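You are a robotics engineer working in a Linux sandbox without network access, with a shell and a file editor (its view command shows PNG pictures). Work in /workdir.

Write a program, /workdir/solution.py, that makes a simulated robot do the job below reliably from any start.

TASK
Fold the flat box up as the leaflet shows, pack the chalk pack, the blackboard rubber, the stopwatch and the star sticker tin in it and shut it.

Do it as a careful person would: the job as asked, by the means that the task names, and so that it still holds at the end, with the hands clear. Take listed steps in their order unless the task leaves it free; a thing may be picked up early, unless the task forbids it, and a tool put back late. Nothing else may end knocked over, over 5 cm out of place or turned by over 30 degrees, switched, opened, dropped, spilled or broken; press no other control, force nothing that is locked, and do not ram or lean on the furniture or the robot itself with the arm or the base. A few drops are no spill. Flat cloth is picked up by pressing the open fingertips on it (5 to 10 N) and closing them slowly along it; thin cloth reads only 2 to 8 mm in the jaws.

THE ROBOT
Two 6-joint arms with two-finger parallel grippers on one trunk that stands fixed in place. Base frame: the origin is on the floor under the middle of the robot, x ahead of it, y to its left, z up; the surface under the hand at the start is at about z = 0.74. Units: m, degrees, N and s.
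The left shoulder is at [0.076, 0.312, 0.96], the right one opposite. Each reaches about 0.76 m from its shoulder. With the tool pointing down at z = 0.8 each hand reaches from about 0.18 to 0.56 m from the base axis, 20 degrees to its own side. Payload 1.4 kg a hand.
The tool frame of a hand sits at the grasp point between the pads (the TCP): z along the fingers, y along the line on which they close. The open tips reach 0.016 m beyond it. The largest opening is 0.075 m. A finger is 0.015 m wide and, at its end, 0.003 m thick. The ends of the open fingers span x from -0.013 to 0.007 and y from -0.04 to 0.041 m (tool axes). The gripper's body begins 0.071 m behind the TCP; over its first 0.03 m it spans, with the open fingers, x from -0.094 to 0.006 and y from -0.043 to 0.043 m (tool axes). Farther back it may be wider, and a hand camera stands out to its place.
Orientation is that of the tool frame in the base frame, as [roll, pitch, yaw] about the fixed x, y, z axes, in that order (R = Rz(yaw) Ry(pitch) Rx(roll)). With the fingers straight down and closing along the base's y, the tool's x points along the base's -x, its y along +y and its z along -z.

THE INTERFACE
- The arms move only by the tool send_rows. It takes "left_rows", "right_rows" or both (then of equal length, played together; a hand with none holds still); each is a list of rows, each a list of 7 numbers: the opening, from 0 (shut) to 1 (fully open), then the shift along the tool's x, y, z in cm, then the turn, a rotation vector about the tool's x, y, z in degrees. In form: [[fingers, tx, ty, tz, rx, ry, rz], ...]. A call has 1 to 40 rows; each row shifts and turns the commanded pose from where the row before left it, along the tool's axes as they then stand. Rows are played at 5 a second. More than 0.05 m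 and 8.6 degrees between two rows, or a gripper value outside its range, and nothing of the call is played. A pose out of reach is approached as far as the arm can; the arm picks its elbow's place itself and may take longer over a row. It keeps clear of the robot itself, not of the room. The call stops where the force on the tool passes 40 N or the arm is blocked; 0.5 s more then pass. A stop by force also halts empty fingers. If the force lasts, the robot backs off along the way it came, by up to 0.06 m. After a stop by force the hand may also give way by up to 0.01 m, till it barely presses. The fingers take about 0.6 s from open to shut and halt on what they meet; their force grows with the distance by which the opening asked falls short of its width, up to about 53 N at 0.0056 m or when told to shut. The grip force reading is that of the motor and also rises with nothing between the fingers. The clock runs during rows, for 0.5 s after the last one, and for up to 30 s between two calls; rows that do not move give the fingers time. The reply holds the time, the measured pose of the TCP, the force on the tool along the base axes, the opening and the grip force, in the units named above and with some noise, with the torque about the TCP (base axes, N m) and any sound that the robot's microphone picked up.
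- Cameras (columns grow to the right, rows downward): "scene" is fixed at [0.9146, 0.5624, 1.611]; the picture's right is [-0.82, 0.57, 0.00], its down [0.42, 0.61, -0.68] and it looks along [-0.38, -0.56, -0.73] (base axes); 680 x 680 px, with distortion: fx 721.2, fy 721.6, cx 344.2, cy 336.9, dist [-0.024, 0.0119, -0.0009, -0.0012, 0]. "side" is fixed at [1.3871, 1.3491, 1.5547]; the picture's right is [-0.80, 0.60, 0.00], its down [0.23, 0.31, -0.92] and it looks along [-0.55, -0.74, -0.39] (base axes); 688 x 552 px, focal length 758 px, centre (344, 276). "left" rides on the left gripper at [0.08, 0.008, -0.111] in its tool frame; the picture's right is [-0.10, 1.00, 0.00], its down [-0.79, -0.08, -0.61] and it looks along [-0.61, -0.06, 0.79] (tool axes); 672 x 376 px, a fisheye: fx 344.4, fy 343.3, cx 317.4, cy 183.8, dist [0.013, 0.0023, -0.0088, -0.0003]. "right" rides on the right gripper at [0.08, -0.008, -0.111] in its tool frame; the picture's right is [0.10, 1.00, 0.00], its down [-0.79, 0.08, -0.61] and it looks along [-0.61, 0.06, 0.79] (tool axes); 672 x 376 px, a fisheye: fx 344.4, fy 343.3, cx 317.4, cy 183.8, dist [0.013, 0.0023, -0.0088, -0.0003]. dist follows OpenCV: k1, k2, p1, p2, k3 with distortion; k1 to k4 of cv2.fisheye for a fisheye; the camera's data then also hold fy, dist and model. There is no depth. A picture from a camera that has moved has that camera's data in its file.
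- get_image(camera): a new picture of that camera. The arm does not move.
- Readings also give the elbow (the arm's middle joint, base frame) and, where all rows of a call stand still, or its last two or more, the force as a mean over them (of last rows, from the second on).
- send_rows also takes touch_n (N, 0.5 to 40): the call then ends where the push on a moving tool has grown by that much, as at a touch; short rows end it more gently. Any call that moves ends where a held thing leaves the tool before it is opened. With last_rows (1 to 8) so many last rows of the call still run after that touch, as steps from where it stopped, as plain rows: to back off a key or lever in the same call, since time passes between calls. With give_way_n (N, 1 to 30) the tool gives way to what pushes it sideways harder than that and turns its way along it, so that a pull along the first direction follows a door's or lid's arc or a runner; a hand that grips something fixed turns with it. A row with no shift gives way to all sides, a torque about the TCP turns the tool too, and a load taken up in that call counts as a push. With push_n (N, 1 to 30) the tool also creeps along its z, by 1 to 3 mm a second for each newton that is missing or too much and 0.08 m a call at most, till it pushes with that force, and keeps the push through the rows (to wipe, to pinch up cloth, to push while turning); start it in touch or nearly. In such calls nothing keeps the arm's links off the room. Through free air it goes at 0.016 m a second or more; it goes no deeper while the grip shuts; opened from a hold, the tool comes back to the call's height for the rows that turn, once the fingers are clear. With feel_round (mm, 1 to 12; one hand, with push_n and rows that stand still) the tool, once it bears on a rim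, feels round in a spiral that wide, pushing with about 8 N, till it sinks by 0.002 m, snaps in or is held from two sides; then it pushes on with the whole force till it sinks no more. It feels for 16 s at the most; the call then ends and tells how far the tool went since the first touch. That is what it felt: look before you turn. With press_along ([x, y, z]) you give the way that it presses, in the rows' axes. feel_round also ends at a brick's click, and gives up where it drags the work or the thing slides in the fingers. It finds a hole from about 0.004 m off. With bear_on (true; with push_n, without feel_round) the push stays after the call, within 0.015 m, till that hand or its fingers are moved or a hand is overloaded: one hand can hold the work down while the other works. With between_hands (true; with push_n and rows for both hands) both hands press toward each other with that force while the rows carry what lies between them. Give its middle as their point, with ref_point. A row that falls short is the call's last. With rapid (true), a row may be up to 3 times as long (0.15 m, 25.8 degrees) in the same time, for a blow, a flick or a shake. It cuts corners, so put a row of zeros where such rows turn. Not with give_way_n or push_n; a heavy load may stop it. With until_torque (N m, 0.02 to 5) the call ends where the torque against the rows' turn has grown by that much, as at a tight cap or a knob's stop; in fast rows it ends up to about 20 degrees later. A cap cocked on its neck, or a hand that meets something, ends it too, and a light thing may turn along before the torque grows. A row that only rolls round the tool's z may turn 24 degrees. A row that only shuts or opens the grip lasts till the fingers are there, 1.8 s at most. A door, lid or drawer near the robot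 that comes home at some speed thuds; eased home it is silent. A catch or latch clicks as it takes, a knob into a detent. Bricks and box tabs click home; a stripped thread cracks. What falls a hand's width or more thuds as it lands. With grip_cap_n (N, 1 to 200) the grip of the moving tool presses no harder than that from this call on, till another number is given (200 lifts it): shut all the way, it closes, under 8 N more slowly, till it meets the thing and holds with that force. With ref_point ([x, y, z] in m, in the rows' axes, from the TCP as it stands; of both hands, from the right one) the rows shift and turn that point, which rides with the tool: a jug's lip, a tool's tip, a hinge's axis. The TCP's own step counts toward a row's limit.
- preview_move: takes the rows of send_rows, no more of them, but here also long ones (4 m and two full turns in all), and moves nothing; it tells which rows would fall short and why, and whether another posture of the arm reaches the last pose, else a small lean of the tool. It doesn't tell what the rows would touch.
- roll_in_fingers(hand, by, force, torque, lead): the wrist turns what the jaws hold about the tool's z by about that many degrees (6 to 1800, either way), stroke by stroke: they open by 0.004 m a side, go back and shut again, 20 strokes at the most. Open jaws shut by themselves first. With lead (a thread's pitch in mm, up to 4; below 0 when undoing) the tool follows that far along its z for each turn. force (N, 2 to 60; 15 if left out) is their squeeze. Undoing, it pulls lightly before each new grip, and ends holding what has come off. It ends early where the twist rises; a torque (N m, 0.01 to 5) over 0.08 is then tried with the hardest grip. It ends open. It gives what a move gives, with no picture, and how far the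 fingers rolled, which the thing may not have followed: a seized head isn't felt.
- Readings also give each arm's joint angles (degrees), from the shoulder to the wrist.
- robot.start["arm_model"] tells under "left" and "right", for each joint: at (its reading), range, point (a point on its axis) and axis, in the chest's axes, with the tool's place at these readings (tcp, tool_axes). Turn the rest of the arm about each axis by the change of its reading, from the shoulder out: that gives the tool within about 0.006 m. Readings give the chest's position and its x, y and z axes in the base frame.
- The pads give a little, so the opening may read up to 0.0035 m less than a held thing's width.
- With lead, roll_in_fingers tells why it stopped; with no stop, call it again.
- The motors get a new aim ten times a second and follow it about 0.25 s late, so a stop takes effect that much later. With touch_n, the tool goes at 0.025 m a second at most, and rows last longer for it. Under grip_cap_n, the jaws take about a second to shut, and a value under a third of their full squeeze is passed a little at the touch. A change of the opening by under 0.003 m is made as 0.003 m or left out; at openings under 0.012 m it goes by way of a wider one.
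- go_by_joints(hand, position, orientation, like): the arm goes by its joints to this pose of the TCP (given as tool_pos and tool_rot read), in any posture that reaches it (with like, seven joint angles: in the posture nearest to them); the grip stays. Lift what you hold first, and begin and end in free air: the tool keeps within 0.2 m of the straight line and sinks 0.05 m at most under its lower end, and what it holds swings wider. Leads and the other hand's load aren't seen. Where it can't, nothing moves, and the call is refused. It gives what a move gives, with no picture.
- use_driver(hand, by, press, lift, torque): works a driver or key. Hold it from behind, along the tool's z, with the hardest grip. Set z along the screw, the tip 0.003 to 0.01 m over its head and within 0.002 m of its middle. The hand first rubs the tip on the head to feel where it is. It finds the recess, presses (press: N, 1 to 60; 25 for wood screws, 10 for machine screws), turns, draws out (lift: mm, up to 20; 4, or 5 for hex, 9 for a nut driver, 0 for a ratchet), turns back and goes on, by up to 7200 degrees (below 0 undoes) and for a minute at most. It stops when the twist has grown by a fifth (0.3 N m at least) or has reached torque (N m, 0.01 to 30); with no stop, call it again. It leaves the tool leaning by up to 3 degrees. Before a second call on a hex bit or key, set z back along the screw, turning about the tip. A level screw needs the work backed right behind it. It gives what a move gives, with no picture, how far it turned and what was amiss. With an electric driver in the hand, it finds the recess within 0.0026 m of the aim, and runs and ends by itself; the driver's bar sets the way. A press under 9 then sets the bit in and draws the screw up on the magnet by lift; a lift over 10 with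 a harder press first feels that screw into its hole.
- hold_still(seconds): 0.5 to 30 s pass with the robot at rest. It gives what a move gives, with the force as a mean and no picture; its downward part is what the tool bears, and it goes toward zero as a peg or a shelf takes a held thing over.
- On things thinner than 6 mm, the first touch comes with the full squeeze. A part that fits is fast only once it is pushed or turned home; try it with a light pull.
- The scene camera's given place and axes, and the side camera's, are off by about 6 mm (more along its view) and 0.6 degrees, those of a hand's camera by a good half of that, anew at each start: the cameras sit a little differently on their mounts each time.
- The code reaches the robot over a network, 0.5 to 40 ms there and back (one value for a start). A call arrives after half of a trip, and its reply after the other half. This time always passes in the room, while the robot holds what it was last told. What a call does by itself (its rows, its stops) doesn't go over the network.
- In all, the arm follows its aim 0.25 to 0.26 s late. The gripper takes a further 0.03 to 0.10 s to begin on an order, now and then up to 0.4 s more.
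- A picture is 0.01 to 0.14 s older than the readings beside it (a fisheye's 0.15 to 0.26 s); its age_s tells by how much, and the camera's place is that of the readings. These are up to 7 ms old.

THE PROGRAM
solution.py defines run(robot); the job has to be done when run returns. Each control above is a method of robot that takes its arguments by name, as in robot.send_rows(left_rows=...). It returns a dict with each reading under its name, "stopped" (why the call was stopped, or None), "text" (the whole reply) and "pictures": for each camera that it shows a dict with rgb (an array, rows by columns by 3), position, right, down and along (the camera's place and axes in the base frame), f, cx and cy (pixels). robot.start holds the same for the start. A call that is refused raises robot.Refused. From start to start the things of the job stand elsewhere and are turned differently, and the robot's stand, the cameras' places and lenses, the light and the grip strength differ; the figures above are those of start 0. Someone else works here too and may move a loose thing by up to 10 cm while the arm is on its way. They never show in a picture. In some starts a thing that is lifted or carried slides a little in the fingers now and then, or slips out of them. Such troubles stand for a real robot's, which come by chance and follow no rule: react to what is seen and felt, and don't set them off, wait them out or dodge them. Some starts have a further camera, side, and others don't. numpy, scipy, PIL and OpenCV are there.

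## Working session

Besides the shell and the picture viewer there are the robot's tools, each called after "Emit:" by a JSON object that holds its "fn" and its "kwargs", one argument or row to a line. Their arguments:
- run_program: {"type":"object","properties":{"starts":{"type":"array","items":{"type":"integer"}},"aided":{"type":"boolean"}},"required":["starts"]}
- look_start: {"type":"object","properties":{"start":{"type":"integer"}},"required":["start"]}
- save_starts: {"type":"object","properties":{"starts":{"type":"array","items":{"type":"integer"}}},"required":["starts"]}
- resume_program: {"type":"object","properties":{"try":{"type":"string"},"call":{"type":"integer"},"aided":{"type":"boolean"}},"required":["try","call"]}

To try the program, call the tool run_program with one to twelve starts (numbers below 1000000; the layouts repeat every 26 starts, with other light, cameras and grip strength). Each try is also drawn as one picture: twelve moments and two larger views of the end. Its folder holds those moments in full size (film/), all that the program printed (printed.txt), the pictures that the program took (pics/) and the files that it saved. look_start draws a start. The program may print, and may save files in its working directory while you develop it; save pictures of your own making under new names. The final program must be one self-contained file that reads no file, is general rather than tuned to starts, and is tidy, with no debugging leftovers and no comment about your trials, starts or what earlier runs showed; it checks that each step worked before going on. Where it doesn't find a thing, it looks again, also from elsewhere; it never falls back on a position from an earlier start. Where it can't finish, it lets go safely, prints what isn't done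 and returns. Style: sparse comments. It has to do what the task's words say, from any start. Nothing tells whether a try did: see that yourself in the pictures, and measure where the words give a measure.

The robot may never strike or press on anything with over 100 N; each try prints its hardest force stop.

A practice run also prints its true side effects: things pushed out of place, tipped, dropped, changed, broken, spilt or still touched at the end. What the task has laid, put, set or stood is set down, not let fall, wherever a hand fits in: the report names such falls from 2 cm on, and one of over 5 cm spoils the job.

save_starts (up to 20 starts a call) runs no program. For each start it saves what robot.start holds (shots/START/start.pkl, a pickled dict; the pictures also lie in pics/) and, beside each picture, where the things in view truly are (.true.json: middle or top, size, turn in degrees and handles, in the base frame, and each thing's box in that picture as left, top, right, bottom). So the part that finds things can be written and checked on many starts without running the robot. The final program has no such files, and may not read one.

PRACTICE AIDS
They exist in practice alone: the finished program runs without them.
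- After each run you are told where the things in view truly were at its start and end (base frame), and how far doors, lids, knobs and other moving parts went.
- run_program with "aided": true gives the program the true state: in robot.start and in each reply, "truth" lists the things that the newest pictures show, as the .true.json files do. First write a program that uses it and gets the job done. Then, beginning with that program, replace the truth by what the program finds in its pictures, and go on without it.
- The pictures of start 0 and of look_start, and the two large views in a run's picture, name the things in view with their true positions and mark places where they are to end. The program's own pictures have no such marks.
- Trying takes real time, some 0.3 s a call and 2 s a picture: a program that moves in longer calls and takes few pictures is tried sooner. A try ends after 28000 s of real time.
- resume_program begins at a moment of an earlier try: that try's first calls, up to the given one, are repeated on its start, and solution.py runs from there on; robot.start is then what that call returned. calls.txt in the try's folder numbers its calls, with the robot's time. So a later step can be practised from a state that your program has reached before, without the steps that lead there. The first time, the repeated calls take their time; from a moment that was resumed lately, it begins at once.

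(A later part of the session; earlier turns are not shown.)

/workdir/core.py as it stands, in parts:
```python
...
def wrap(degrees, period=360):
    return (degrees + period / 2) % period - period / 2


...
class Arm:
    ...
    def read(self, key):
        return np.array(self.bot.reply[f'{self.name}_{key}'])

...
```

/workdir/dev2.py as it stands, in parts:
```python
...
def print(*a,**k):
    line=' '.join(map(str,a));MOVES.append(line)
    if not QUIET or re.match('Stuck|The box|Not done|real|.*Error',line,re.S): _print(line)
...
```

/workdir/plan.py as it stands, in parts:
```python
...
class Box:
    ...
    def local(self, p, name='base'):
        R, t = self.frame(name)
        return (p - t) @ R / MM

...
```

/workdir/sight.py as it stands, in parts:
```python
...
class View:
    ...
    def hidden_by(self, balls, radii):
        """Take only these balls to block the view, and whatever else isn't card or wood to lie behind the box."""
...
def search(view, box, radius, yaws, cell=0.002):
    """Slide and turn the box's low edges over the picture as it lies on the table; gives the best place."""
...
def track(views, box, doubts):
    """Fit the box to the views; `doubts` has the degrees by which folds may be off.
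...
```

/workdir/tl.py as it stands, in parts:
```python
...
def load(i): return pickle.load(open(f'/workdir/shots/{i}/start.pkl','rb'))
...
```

```bash
cd /workdir && sed -n '1,/^class Table/p' sight.py
```

```text
# ---------------------------------------------------------------- seeing the box

HALF_OUTLINES = {
    'side': [(150.8, -83), (150.8, 83)],
    'front ear': [(149.5, -84), (149, -125), (139, -142), (104.5, -142), (104.5, -86)],
    'back ear': [(104.5, 86), (104.5, 138.5), (140, 138.5), (149, 122), (149.5, 84)],
    'wing': [(99, 142), (117.5, 154), (137.8, 186), (137.8, 274), (99, 289)],
    'front': [(102, -88), (102, -135)],
    'inner': [(98.5, -143), (96.5, -190.5), (75, -190.5), (39, -193), (0, -190.5)],
    'back': [(102, 88), (102, 135)],
    'tuck': [(92, 300), (82, 338.5), (0, 338.5)],
}
NAMES = list(PANELS)
EXTENTS = np.array([PANELS[name][3] for name in NAMES], float)


def _edges():
    """Short pieces of the blank's cut edges and creases: panel, the panel hinged there, middle, way along, way out."""
    lines = [('base', 'base', (s * 41, -79.5), (s * 72, -79.5)) for s in (-1, 1)]
    for name, (parent, out, distance, (x0, x1, y0, y1)) in PANELS.items():
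        if parent:
            ends = [(out[0] * distance, y) for y in (y0, y1)] if out[0] else [(x, out[1] * distance) for x in (x0, x1)]
            lines.append((parent, name, *ends))
    for part, half in HALF_OUTLINES.items():
        for s, side in ((-1, 'left'), (1, 'right')):
            name = part if part in PANELS else f'{side} {part}'
            lines += [(name, None, (s * a[0], a[1]), (s * b[0], b[1])) for a, b in zip(half, half[1:])]
    pieces = []
    for name, hinged, a, b in lines:
        a, b = np.array([*a, MID]), np.array([*b, MID])
        n = max(1, round(np.linalg.norm(b - a) / 14))
        out = np.cross(unit(b - a), Z)
        out *= np.sign(out[:2] @ (a[:2] - EXTENTS[NAMES.index(name)].reshape(2, 2).mean(1))) * (hinged is None)
        pieces += [(NAMES.index(name), NAMES.index(hinged or name), a + (b - a) * (i + 0.5) / n, unit(b - a), out)
                   for i in range(n)]
    beside_slots = [piece[2][1] == -86.5 and 32 < abs(piece[2][0]) < 80 for piece in pieces]
    return (np.array(column)[~np.array(beside_slots)] for column in zip(*pieces))


OWNER, HINGED, SPOTS, TANGENTS, OUTWARD = _edges()
IS_CUT = OUTWARD.any(1)
PITCH = 0.5  # mm between the samples of a profile across an edge


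def panel_frames(box):
    return tuple(np.array(part) for part in zip(*(box.frame(name) for name in NAMES)))


def family(name):
    return [name] + [kin for child in NAMES if PANELS[child][0] == name for kin in family(child)]


def belongs(names):
    return np.isin(OWNER, [NAMES.index(name) for name in names])


def edge_points(box, names=NAMES):
    R, t = panel_frames(box)
    return (np.einsum('nij,nj->ni', R[OWNER], SPOTS * MM) + t[OWNER])[belongs(names)]


def sample(image, uv):
    flat = np.clip(uv, -9, 9999).reshape(-1, uv.shape[-2], 2).astype(np.float32)
    values = cv2.remap(image, flat, None, cv2.INTER_LINEAR, borderValue=(np.nan,) * 3)
    return values.reshape(uv.shape[:-1] + image.shape[2:])


def credit(strength):
    """How much an edge response of about 1 or more speaks for an edge there; nothing where the view is blocked."""
    return np.nan_to_num(strength / (1 + np.abs(strength)) - 0.4)


class View:
    def __init__(self, picture):
        self.lens = picture
        self.pose = camera_pose(picture)
        self.rgb = picture['rgb'].astype(np.float32)
        self.soft = cv2.GaussianBlur(self.rgb, (0, 0), 1.5)
        self.warm = self.soft[..., 0] > 1.15 * self.soft[..., 2] + 5
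        size, self.play = (11, 0.5) if picture.get('model') == 'fisheye' else (5, 0.06)
        self.foreign = cv2.morphologyEx((~self.warm).astype(np.uint8), cv2.MORPH_OPEN, np.ones((size, size)))
        self.near_card = cv2.dilate(1 - self.foreign, np.ones((7, 7))).astype(np.float32)
        self.tone = self.card_tone = self.tone_without(self.foreign)

    def tone_without(self, mask):
        tone = np.log(self.rgb + 10)
        tone[cv2.dilate(mask, np.ones((5, 5))) > 0] = np.nan
        return tone

    def hidden_by(self, balls, radii):
        """Take only these balls to block the view, and whatever else isn't card or wood to lie behind the box."""
        offsets, mask = (balls - self.pose[0]) @ self.pose[1], np.zeros_like(self.foreign)
        sizes = 1.1 * self.lens['f'] * np.arcsin(np.minimum(radii / np.linalg.norm(offsets, axis=1), 1))
        for uv, size in zip(self.project(balls)[offsets[:, 2] > 0], sizes[offsets[:, 2] > 0]):
            cv2.circle(mask, uv.astype(int).tolist(), int(size), 1, -1)
        self.tone = self.tone_without(self.foreign * mask)
        return self

    def turned(self, w):
        view = copy.copy(self)
        view.pose = self.pose[0], spin(w) @ self.pose[1]
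        return view

    def project(self, points, pose=None):
        position, axes = pose or self.pose
        x, y, z = np.moveaxis((points - position) @ axes, -1, 0)
        k = [*self.lens.get('dist', ()), 0, 0, 0, 0, 0]
        if self.lens.get('model') == 'fisheye':
            r = np.hypot(x, y) + 1e-12
            a = np.minimum(np.arctan2(r, z), 1.5)
            gain = a * np.polyval([k[3], k[2], k[1], k[0], 1], a * a) / r
            u, v = x * gain, y * gain
        else:
            x, y = np.clip(np.array([x, y]) / np.maximum(z, 1e-3), -1.2, 1.2)
            r = x * x + y * y
            gain = np.polyval([k[4], k[1], k[0], 1], r)
            u = x * gain + 2 * k[2] * x * y + k[3] * (r + 2 * x * x)
            v = y * gain + k[2] * (r + 2 * y * y) + 2 * k[3] * x * y
        return np.stack([self.lens['cx'] + self.lens['f'] * u, self.lens['cy'] + self.lens.get('fy', self.lens['f']) * v], -1)

    def shows(self, points):
        uv = self.project(points)
        return ((uv > 4) & (uv < np.array(self.rgb.shape[1::-1]) - 5)).all(-1)


class Edges:
    """The pieces of edge that a view should show of a box, with what the picture holds across each of them."""

    def __init__(self, view, box, chosen=True, in_picture=True):
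        self.view = view
        R, t = panel_frames(box)
        eye = np.einsum('nij,ni->nj', R, view.pose[0] - t) / MM
        sight = unit(eye[OWNER] - SPOTS)
        spots = SPOTS + Z * (MID * np.sign(sight[:, 2]) * ((sight * OUTWARD).sum(1) < 0.15))[:, None]
        points = np.einsum('nij,nj->ni', R[OWNER], spots * MM) + t[OWNER]
        near = np.einsum('kij,nki->nkj', R, points[:, None] - t) / MM
        share = (MID - near[..., 2]) / (eye[:, 2] - near[..., 2] + 1e-9)
        hit = (near + share[..., None] * (eye - near))[..., :2]
        hidden = ((hit > EXTENTS[:, ::2] + 1) & (hit < EXTENTS[:, 1::2] - 1)).all(-1) & (share > 0.008)
        slant = np.linalg.norm(np.cross(sight, TANGENTS), axis=1)
        is_line = ~IS_CUT & (np.einsum('ni,ni->n', R[OWNER, :, 2], R[HINGED, :, 2]) > 0.85)
        shown = ~hidden.any(1) & (slant > 0.35) & ~(is_line & (np.abs(sight[:, 2]) < 0.4 * slant))
        self.index = np.flatnonzero(chosen & shown & (view.shows(points) | (not in_picture)))
        self.spots, self.points, self.owner = spots[self.index], points[self.index], OWNER[self.index]
        self.tangents = np.einsum('nij,nj->ni', R[self.owner], TANGENTS[self.index])
        self.is_line = is_line[self.index]
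        self.is_face = ((sight * OUTWARD).sum(1) > 0.35)[self.index]
        self.uv = view.project(self.points)
        self.along = view.project(self.points + self.tangents * MM) - self.uv
        self.normal = unit(self.along[:, ::-1] * [1, -1])
        across = unit(np.cross(self.tangents, self.points - view.pose[0]))
        self.scale = np.abs(((view.project(self.points + across * MM) - self.uv) * self.normal).sum(1))

    def strength(self, reach):
        """Edge response up to `reach` mm to either side: a dark band for an open crease, else flutes or a change of colour."""
        n = round(reach / PITCH)
        if not len(self.index):
            return np.zeros((0, 2 * n + 1))
        across = np.arange(-n - 18, n + 19)[:, None, None] * PITCH * (self.normal * self.scale[:, None])[:, None, None]
        uv = self.uv[:, None, None] + across + np.linspace(-6, 6, 7)[:, None] * self.along[:, None, None]
        strips = sample(self.view.tone, np.swapaxes(uv, 1, 2))
        profile, ripple = strips.mean(1), strips.mean(3).std(1)

        def blur(values, mm, order=0):
            return ndimage.gaussian_filter1d(values, mm / PITCH, 1, order, truncate=2.3)

        band = (blur(profile, 4) - blur(profile, 2)).mean(2) / 0.008
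        change = blur(np.sqrt((blur(profile, 1.1, 1) ** 2).mean(2)), 1.2) / 0.007
        flutes = np.maximum(blur(ripple, 1.3) - blur(ripple, 4), 0) / 0.006
        change = np.where(self.is_face[:, None], 0.8 * blur(change, 1) + flutes, change)
        near_card = sample(self.view.near_card, uv[:, :, 3])
        return (np.where(self.is_line[:, None], band, change) * near_card)[:, 18:-18]

    def shares(self):
        """Pieces that fall on one another in the picture share what it shows there."""
        apart = self.uv[:, None] - self.uv
        across = np.abs((apart * self.normal).sum(-1)) < 3 * self.scale
        along = np.abs((apart * self.along).sum(-1)) < 7 * (self.along ** 2).sum(1)
        return 1 / (across & along & (np.abs(self.normal @ self.normal.T) > 0.95)).sum(0).clip(1)

    def match(self, reach):
        strength = self.strength(reach)
        self.seen = np.isfinite(strength).mean(1) > 0.6
        strength = np.nan_to_num(strength)
        rows, n = np.arange(len(strength)), strength.shape[1] // 2
        best = (strength * (1 - 0.4 * np.linspace(-1, 1, 2 * n + 1) ** 2))[:, 1:-1].argmax(1) + 1
        a, b, c = (strength[rows, best + i] for i in (-1, 0, 1))
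        self.offset = (best - n + np.clip(0.5 * (a - c) / np.minimum(a - 2 * b + c, -1e-6), -2, 2)) * PITCH
        self.found = self.seen & (b > 0.7) & (np.abs(self.offset) < reach - PITCH)
        self.weight = self.found * self.shares() * np.minimum(b / 2, 1) / np.hypot(0.8, 0.4 / self.scale)
        return self

    def shifts(self, points=None, pose=None):
        uv = self.view.project(self.points if points is None else points, pose)
        return ((uv - self.uv) * self.normal).sum(1) / self.scale

    def misses(self, points=None, pose=None):
        return (self.shifts(points, pose) - self.offset) * self.weight

    def carried(self, frames):
        R, t = frames
        return np.einsum('nij,nj->ni', R[self.owner], self.spots * MM) + t[self.owner]


def table_grid(corner, shape, cell, height=TABLE):
    i, j = np.mgrid[:shape[0], :shape[1]]
    return np.stack([corner[0] + i * cell, corner[1] + j * cell, np.full(shape, height)], -1)


def search(view, box, radius, yaws, cell=0.002):
    """Slide and turn the box's low edges over the picture as it lies on the table; gives the best place."""
    n, border = round(radius / cell), round(0.42 / cell)
    corner = box.origin[:2] - (n + border) * cell
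    image = sample(view.card_tone, view.project(table_grid(corner, (2 * (n + border) + 1,) * 2, cell, TABLE + 0.003)))
    blocked = cv2.dilate(np.isnan(image[..., 0]).astype(np.uint8), np.ones((7, 7))) > 0
    image = np.nan_to_num(image)
    i, j = np.mgrid[-6:7, -6:7] * cell / MM
    maps = {}
    for k in range(18):
        c, s = heading(10 * k)[:2]
        across, window = j * c - i * s, np.exp(-0.5 * ((i * c + j * s) / 5) ** 2)
        narrow, wide, fine = (w / w.sum() for w in (window * np.exp(-0.5 * (across / mm) ** 2) for mm in (2.3, 4.6, 1.6)))
        band = cv2.filter2D(image.mean(2), -1, wide - narrow) / 0.008
        change = np.sqrt((cv2.filter2D(image, -1, fine * across / 1.6 ** 2) ** 2).mean(2)) / 0.012
        for is_line, strength in ((True, band), (False, change)):
            maps[k, is_line] = cv2.blur(np.where(blocked, 0, credit(strength) + 0.2 * is_line), (2, 2)).astype(np.float32)
    best = -np.inf, box
    eye = view.pose[0]
    for yaw in yaws:
        turned = box.at(box.origin, box.yaw + yaw)
        edges = Edges(view, turned, in_picture=False)
        ends = np.array([edges.points, edges.points + edges.tangents * MM])
        ends = eye + (ends - eye) * ((eye[2] - TABLE - 0.003) / (eye[2] - ends[..., 2:]))
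        bins = np.rint(np.degrees(np.arctan2(*(ends[1] - ends[0]).T[1::-1])) / 10).astype(int) % 18
        cells = np.rint((ends[0, :, :2] - box.origin[:2]) / cell).astype(int)
        low = (edges.points[:, 2] < TABLE + 0.06) & (np.abs(cells) < border).all(1)
        total = np.zeros((2 * n + 1,) * 2, np.float32)
        for (a, b), k, is_line in zip(cells[low] + border, bins[low], edges.is_line[low]):
            total += maps[k, is_line][a:a + 2 * n + 1, b:b + 2 * n + 1]
        if total.max() > best[0]:
            shift = (np.array(np.unravel_index(total.argmax(), total.shape)) - n) * cell
            best = total.max(), box.at(box.origin + [*shift, 0], turned.yaw)
    return best


def soften(misses, scale):
    return np.sign(misses) * scale * np.sqrt(np.log1p((misses / scale) ** 2))


def shifted(box, d):
    """The box moved by mm along the table and turned by degrees."""
    return box.at(box.origin + [d[0] * MM, d[1] * MM, 0], box.yaw + d[2])


def best_shift(views, box, chosen, reach=60):
    grid = np.mgrid[-30:31:2, -30:31:2, -9:9.1:1].reshape(3, -1).T
    total = -((grid / [12, 12, 4]) ** 2).sum(1)
    for view in views:
        edges = Edges(view, box, chosen)
        credits = ndimage.maximum_filter1d(credit(edges.strength(reach)), 3, 1)
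        credits[:, [0, -1]] = 0
        slopes = np.array([edges.shifts(edges.carried(panel_frames(shifted(box, d)))) for d in np.eye(3)])
        for row, slope in zip(credits, slopes.T):
            total += row.take(np.rint((grid @ slope + reach) / PITCH).astype(int), mode='clip')
    return shifted(box, grid[total.argmax()])


def evidence(views, box, chosen=True):
    edges = [Edges(view, box, chosen) for view in views]
    return sum(credit(e.strength(1)).max(1, initial=-1) @ e.shares() for e in edges)


def best_angle(views, box, name, doubt, chosen):
    """The fold's likeliest angle, and by how much rival angles leave it in doubt."""
    angles = box.angles[name] + np.arange(-2 * doubt, 2 * doubt + 1, 1.5 if name in ('back', 'lid') else 2.5)
    angles = angles[(angles > (-65 if 'ear' in name else -6)) & (angles < {'inner': 100, 'back': 92, 'lid': 94}.get(name, 125))]
    scores = [evidence(views, box.folded({name: angle}), chosen) for angle in angles] - 0.4 * ((angles - box.angles[name]) / doubt) ** 2
    best = angles[scores.argmax()]
    return box.folded({name: best}), np.sqrt(np.average((angles - best) ** 2, weights=np.exp(1.5 * (scores - scores.max()))))


def refine(views, box, doubts, chosen):
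    """Fit the box's place and folds to the nearest edges, with a little play in each camera's aim."""
    prior = np.r_[20, 20, 6, list(doubts.values()), np.repeat([view.play for view in views], 3)]
    first = 3 + len(doubts)

    def model(d):
        return shifted(box, d).folded({name: box.angles[name] + change for name, change in zip(doubts, d[3:])})

    def aimed(d):
        return [view.turned(np.radians(w)) for view, w in zip(views, d[first:].reshape(-1, 3))]

    def misses(d):
        frames = panel_frames(model(d))
        return np.concatenate([soften(e.misses(e.carried(frames), view.pose), reach / 3) / 2
                               for e, view in zip(edges, aimed(d))] + [d / prior])

    d = np.zeros(len(prior))
    for reach in (7, 4, 3):
        edges = [Edges(view, model(d), chosen).match(reach) for view in aimed(d)]
        fit = least_squares(misses, d, xtol=1e-3, ftol=1e-3, max_nfev=8)
        d = fit.x
    spread = np.sqrt(np.diag(np.linalg.inv(fit.jac.T @ fit.jac)))
    share = sum(e.found.sum() for e in edges) / (20 + sum(e.seen.sum() for e in edges))
    return aimed(d), model(d), share, {'place': spread[:2].max(), **dict(zip(doubts, spread[3:]))}


def track(views, box, doubts):
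    """Fit the box to the views; `doubts` has the degrees by which folds may be off.

    Gives the box, the evidence for it, the share of its edges that were found, and how far off each fold may still be.
    """
    def settled(names):
        return ~belongs([kin for name in names for kin in family(name)])

    unsure, rivals = [name for name in NAMES if name in doubts], {}
    box = best_shift(views, box, settled(unsure))
    aimed, box = refine(views, box, {}, settled(unsure))[:2]
    for i, name in enumerate(unsure):
        box, rivals[name] = best_angle(aimed, box, name, doubts[name], settled(unsure[i + 1:]))
    aimed, box, share, spread = refine(views, box, {name: doubts.get(name, 2) for name in NAMES if box.angles[name] and name != 'top'}, True)
    return box, evidence(aimed, box), share, {**spread, **{name: max(spread.get(name, 0), rivals[name]) for name in unsure}}


# ---------------------------------------------------------------- calibration

SCENE_DOUBT = np.array([0.008] * 3 + [0.011] * 3)
HAND_DOUBT = np.array([0.015] * 3 + [0.07] * 3)
ARM_DOUBT = np.array([0.03] * 6 + [0.004] * 3 + [0.006] * 3 + [1e-4, 0.001, 0.002, 0.01, 0.03, 0.01])
FINGERTIPS = np.array([[7, -38.5, 11.5], [7, 38.5, 11.5]]) * MM


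def resect(view, box, doubt, reaches):
    """Move the camera till the flat blank's edges fit; gives the number found and the pose's covariance."""
    position, axes = view.pose
    d = np.zeros(6)

    def pose(d):
        return position + d[:3], spin(d[3:]) @ axes

    for reach in reaches:
        edges = Edges(view, box).match(reach)
        fit = least_squares(lambda d: np.r_[soften(edges.misses(pose=pose(d)), reach / 3) / 2, d / doubt], d,
                            x_scale=0.01, max_nfev=12)
        d = fit.x
        view.pose = pose(d)
    return edges, np.linalg.inv(fit.jac.T @ fit.jac)


class Fix:
    """Where a picture puts its camera relative to the flat blank."""

    def __init__(self, view, box):
        self.view, self.given = view, view.pose
        box = search(view, box, 0.05, np.arange(-9, 10, 1.5))[1]
        (position, axes), points, fits = view.pose, Edges(view, box).points, []
        pivot = points.sum(0) / max(len(points), 1)
        for zoom, *tilt in product((1, 0.92, 1.08), (0, -0.07, 0.07), (0, -0.07, 0.07)):
            Q = spin([*tilt, 0])
            view.pose = pivot + zoom * Q @ (position - pivot), Q @ axes
            edges, covariance = resect(view, box, HAND_DOUBT, (12, 9, 6, 4, 3))
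            fits.append((evidence([view], box), edges, covariance, view.pose))
            if edges.found.sum() > 0.87 * edges.seen.sum():
                break
        _, edges, self.covariance, view.pose = max(fits, key=lambda fit: fit[0])
        self.good = edges.found.sum() > max(30, 0.6 * edges.seen.sum())
        self.position, self.axes = box.R.T @ (view.pose[0] - box.origin), box.R.T @ view.pose[1]

    def errors(self, box, pose, doubt):
        turned = unspin(pose[1] @ (box.R @ self.axes).T)
        root = np.linalg.cholesky(self.covariance + np.diag(doubt ** 2))
        return np.linalg.solve(root, np.r_[pose[0] - box.origin - box.R @ self.position, turned])


def find_fingertips(views, guesses):
    """The open fingers stay put in a hand camera's pictures while the bright table changes behind them."""
    image = cv2.GaussianBlur(np.percentile([view.rgb[..., 0] for view in views], 70, 0), (0, 0), 0.7)
    found = []
    for corner in guesses.astype(int) - [30, 32]:
        patch = cv2.resize(image[corner[1]:corner[1] + 70, corner[0]:corner[0] + 60], None, fx=4, fy=4)
        labels = ndimage.label(patch < (np.median(patch[:32]) + np.percentile(patch[-40:], 10)) / 2)[0]
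        rows, columns = np.nonzero(labels == np.bincount(labels[-4:].ravel(), minlength=2)[1:].argmax() + 1)
        if not len(rows) or rows.min() < 32:
            return None
        found.append(corner + [columns[rows < rows.min() + 8].mean() / 4 - 0.375, rows.min() / 4 - 0.5])
    return np.array(found)


def calibrate(box, scene, fixes):
    """Find the arms' errors and the blank's true place together; `fixes` has each arm's joint angles and fix per picture."""
    tips = {}
    for arm, own in fixes.items():
        views = [fix.view for _, fix in own]
        tips[arm] = find_fingertips(views, views[0].project(FINGERTIPS, arm.mounted(np.zeros(18))))

    def misses(x):
        place = shifted(box, x[:3])
        out = [scene.errors(place, scene.given, SCENE_DOUBT)]
        for (arm, own), errors in zip(fixes.items(), x[3:].reshape(2, 18) * ARM_DOUBT):
            poses = zip(*arm.camera(np.array([q for q, _ in own]), errors))
            out += [soften(fix.errors(place, pose, np.array([0.001] * 3 + [0.004] * 3)), 2)
                    for (_, fix), pose in zip(own, poses) if fix.good]
            if tips[arm] is not None:
                out.append(soften((own[0][1].view.project(FINGERTIPS, arm.mounted(errors)) - tips[arm]).ravel() / 0.7, 3))
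        return np.concatenate(out + [x[3:]])

    fit = least_squares(misses, np.zeros(39), ftol=1e-4, max_nfev=40)
    for arm, errors in zip(fixes, fit.x[3:].reshape(2, 18) * ARM_DOUBT):
        arm.errors = errors
    return shifted(box, fit.x[:3])


# ---------------------------------------------------------------- the table and what stands on it


def is_blue(rgb):
    return (rgb[..., 2] > 1.45 * rgb[..., 0]) & (rgb[..., 2] > rgb[..., 1]) & (rgb[..., 2] > 35)


class Table:
```

```bash
cd /workdir && export OMP_NUM_THREADS=1 OPENBLAS_NUM_THREADS=1; cat lg.py | head -30; cat > lg6.py <<'E'
import sys,pickle,time
exec(''.join(open(f'/workdir/{f}.py').read() for f in('core','plan','sight')))
I=lambda v:'('+','.join('%d'%round(x) for x in v)+')'
def mkview(l,p,b):
    l=dict(l[0],rgb=cv2.imdecode(l[1],1)) if 0 else l
    v=View(l);v.pose=p
    return v.hidden_by(*b) if b is not None else v
def views_of(e): return [mkview(dict(l,rgb=cv2.imdecode(im,1)),p,b) for (l,im,p),b in zip(e['views'],e['balls'])]
def box_of(t): return Box(*t[1:])
if __name__=='__main__':
    L=pickle.load(open(f'runs/{sys.argv[1]}/log.pkl','rb'));seen=set()
    for e in L:
        if e['n']<int(sys.argv[2]) or e['n'] in seen: continue
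        seen.add(e['n']);V=views_of(e);P=box_of(e['prior']);T=box_of(e['truth'])
        for k in {0,len(V)-1}:
            t0=time.time();s,b=search(V[k],P,.25,range(-50,51,2));t1=time.time()
            r=track([V[k]],b,e['doubts']);r2=track([V[k]],b,{'back':15,'lid':12,'tuck':25})
            print(e['n'],len(V),k,'score %.1f'%s,I(T.local(b.origin)[:2]),round(wrap(b.yaw-T.yaw)),'share %.2f %.2f'%(r[2],r2[2]),I([r2[0].angles[a] for a in('back','lid','tuck')]),I([T.angles[a] for a in('back','lid','tuck')]),'%.0fs'%(t1-t0))
E
python lg6.py 090_start58 876; python lg6.py 090_start53 1200
```

```text
"""replay tracker log: lg.py run [idx...] ; draws last listed"""
import glob
exec(open('/workdir/vt.py').read())
SHORT={'left side':'Ls','right side':'Rs','left front ear':'LF','right front ear':'RF','left back ear':'LB','right back ear':'RB','front':'F','inner':'I','back':'B','lid':'lid','tuck':'tk','left wing':'Lw','right wing':'Rw'}
LONG={'front':'front wall','top':'wall top','inner':'inner wall','back':'back wall','tuck':'lid flap','left wing':'left lid wing','right wing':'right lid wing'}
I=lambda v:'('+','.join('%d'%round(x) for x in v)+')'
def entries(run): return pickle.load(open(glob.glob(f'/workdir/runs/{run}*/log.pkl')[0],'rb'))
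def views_of(e):
    out=[]
    for i,(l,png,pose) in enumerate(e['views']):
        v=View(dict(l,rgb=cv2.imdecode(png,1)));v.pose=pose;out.append(v.hidden_by(*e['balls'][i]) if e.get('balls') and e['balls'][i] else v)
    return out
def diff(b,e):
    if not e['truth']: return I([*b.origin[:2]*1000,b.yaw])+''.join(f' {SHORT[k]}={b.angles[k]:.0f}' for k in e['doubts'])
    T=Box(*e['truth'][1:]);o=f"d{I(b.local(T.origin)[:2])}{wrap(T.yaw-b.yaw):+.0f}"
    for k in SHORT:
        fr='flat box '+LONG.get(k,k) in e['fresh']
        if k in e['doubts'] or fr and abs(T.angles[k]-b.angles[k])>3.5: o+=f" {SHORT[k]}={b.angles[k]:.0f}/{T.angles[k]:.0f}{'' if fr else '?'}"
    return o
if __name__=='__main__':
    E=entries(sys.argv[1]);idx=[int(a) for a in sys.argv[2:]] or range(len(E))
    for i in idx:
        e=E[i];vs=views_of(e);t0=time.time();b,ev,s,sp=track(vs,Box(*e['prior'][1:]),e['doubts'])
        print(i,'#',e['n'],'prior',diff(Box(*e['prior'][1:]),e),'->',diff(b,e),f'v{len(vs)} s{s:.2f}',{SHORT.get(k,k):round(float(v),1) for k,v in sp.items() if k in e['doubts'] or k=='place'},f'{time.time()-t0:.1f}s')
    sheet([draw(v,b) for v in vs],n=2,w=640,h=420)
880 3 0 score 43.3 (0,5) -1 share 0.80 0.80 (57,12,135) (37,13,134) 2s
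880 3 2 score 23.3 (-1,3) -1 share 0.60 0.56 (44,13,67) (37,13,134) 2s
887 3 0 score 50.2 (-8,9) 0 share 0.71 0.71 (38,7,78) (37,7,80) 2s
887 3 2 score 23.9 (40,-104) 28 share 0.54 0.53 (44,16,68) (37,7,80) 2s
893 4 0 score 50.2 (-4,-5) 14 share 0.71 0.71 (38,7,78) (32,6,80) 2s
893 4 3 score 20.2 (10,67) 84 share 0.47 0.48 (58,26,100) (32,6,80) 2s
897 5 0 score 50.2 (-4,-6) 14 share 0.71 0.71 (38,7,78) (32,6,80) 2s
897 5 4 score 18.1 (-3,0) 90 share 0.48 0.48 (42,27,100) (32,6,80) 2s
907 6 0 score 50.2 (-3,-6) 14 share 0.71 0.71 (38,7,78) (32,6,80) 2s
907 6 5 score 13.9 (-22,34) 0 share 0.64 0.64 (30,18,100) (32,6,80) 2s
915 7 0 score 50.2 (-3,-6) 14 share 0.71 0.71 (38,7,78) (32,6,80) 2s
915 7 6 score 20.4 (1,20) 2 share 0.77 0.77 (35,1,116) (32,6,80) 2s
1205 3 0 score 14.3 (-10,3) 4 share 0.58 0.50 (71,91,72) (49,41,104) 2s
1205 3 2 score 20.2 (-77,133) 20 share 0.36 0.44 (80,86,102) (49,41,104) 2s
1210 3 0 score 17.1 (-3,-7) 0 share 0.59 0.58 (93,93,100) (29,33,104) 2s
1210 3 2 score 20.2 (-77,133) 20 share 0.36 0.44 (80,86,102) (29,33,104) 2s
1214 4 0 score 17.9 (-19,78) -28 share 0.53 0.57 (93,93,100) (9,40,82) 2s
1214 4 3 score 12.8 (-94,-3) 4 share 0.45 0.43 (91,92,100) (9,40,82) 2s
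1225 2 0 score 11.0 (-17,11) -1 share 0.54 0.69 (22,34,89) (23,32,88) 2s
1225 2 1 score 9.1 (-6,2) 5 share 0.54 0.67 (18,37,108) (23,32,88) 2s
1230 2 0 score 15.0 (-13,-8) -82 share 0.26 0.28 (41,37,68) (23,32,88) 2s
1230 2 1 score 9.1 (-6,2) 6 share 0.54 0.67 (18,37,108) (23,32,88) 2s
1236 3 0 score 15.0 (-13,-8) -82 share 0.26 0.28 (41,37,68) (18,29,88) 2s
1236 3 2 score 22.5 (-3,9) 2 share 0.46 0.71 (18,29,88) (18,29,88) 2s
1240 4 0 score 15.0 (-13,-8) -82 share 0.26 0.28 (41,37,68) (18,29,88) 2s
1240 4 3 score 18.7 (-6,2) 2 share 0.52 0.64 (18,28,113) (18,29,88) 2s
1246 5 0 score 15.0 (-13,-8) -83 share 0.26 0.28 (41,37,68) (18,29,88) 2s
1246 5 4 score 12.1 (-1,-3) 1 share 0.32 0.27 (30,32,108) (18,29,88) 2s
1254 6 0 score 15.0 (-13,-8) -82 share 0.26 0.28 (41,37,68) (18,29,88) 2s
1254 6 5 score 22.5 (-2,7) 4 share 0.53 0.70 (18,30,86) (18,29,88) 2s
```

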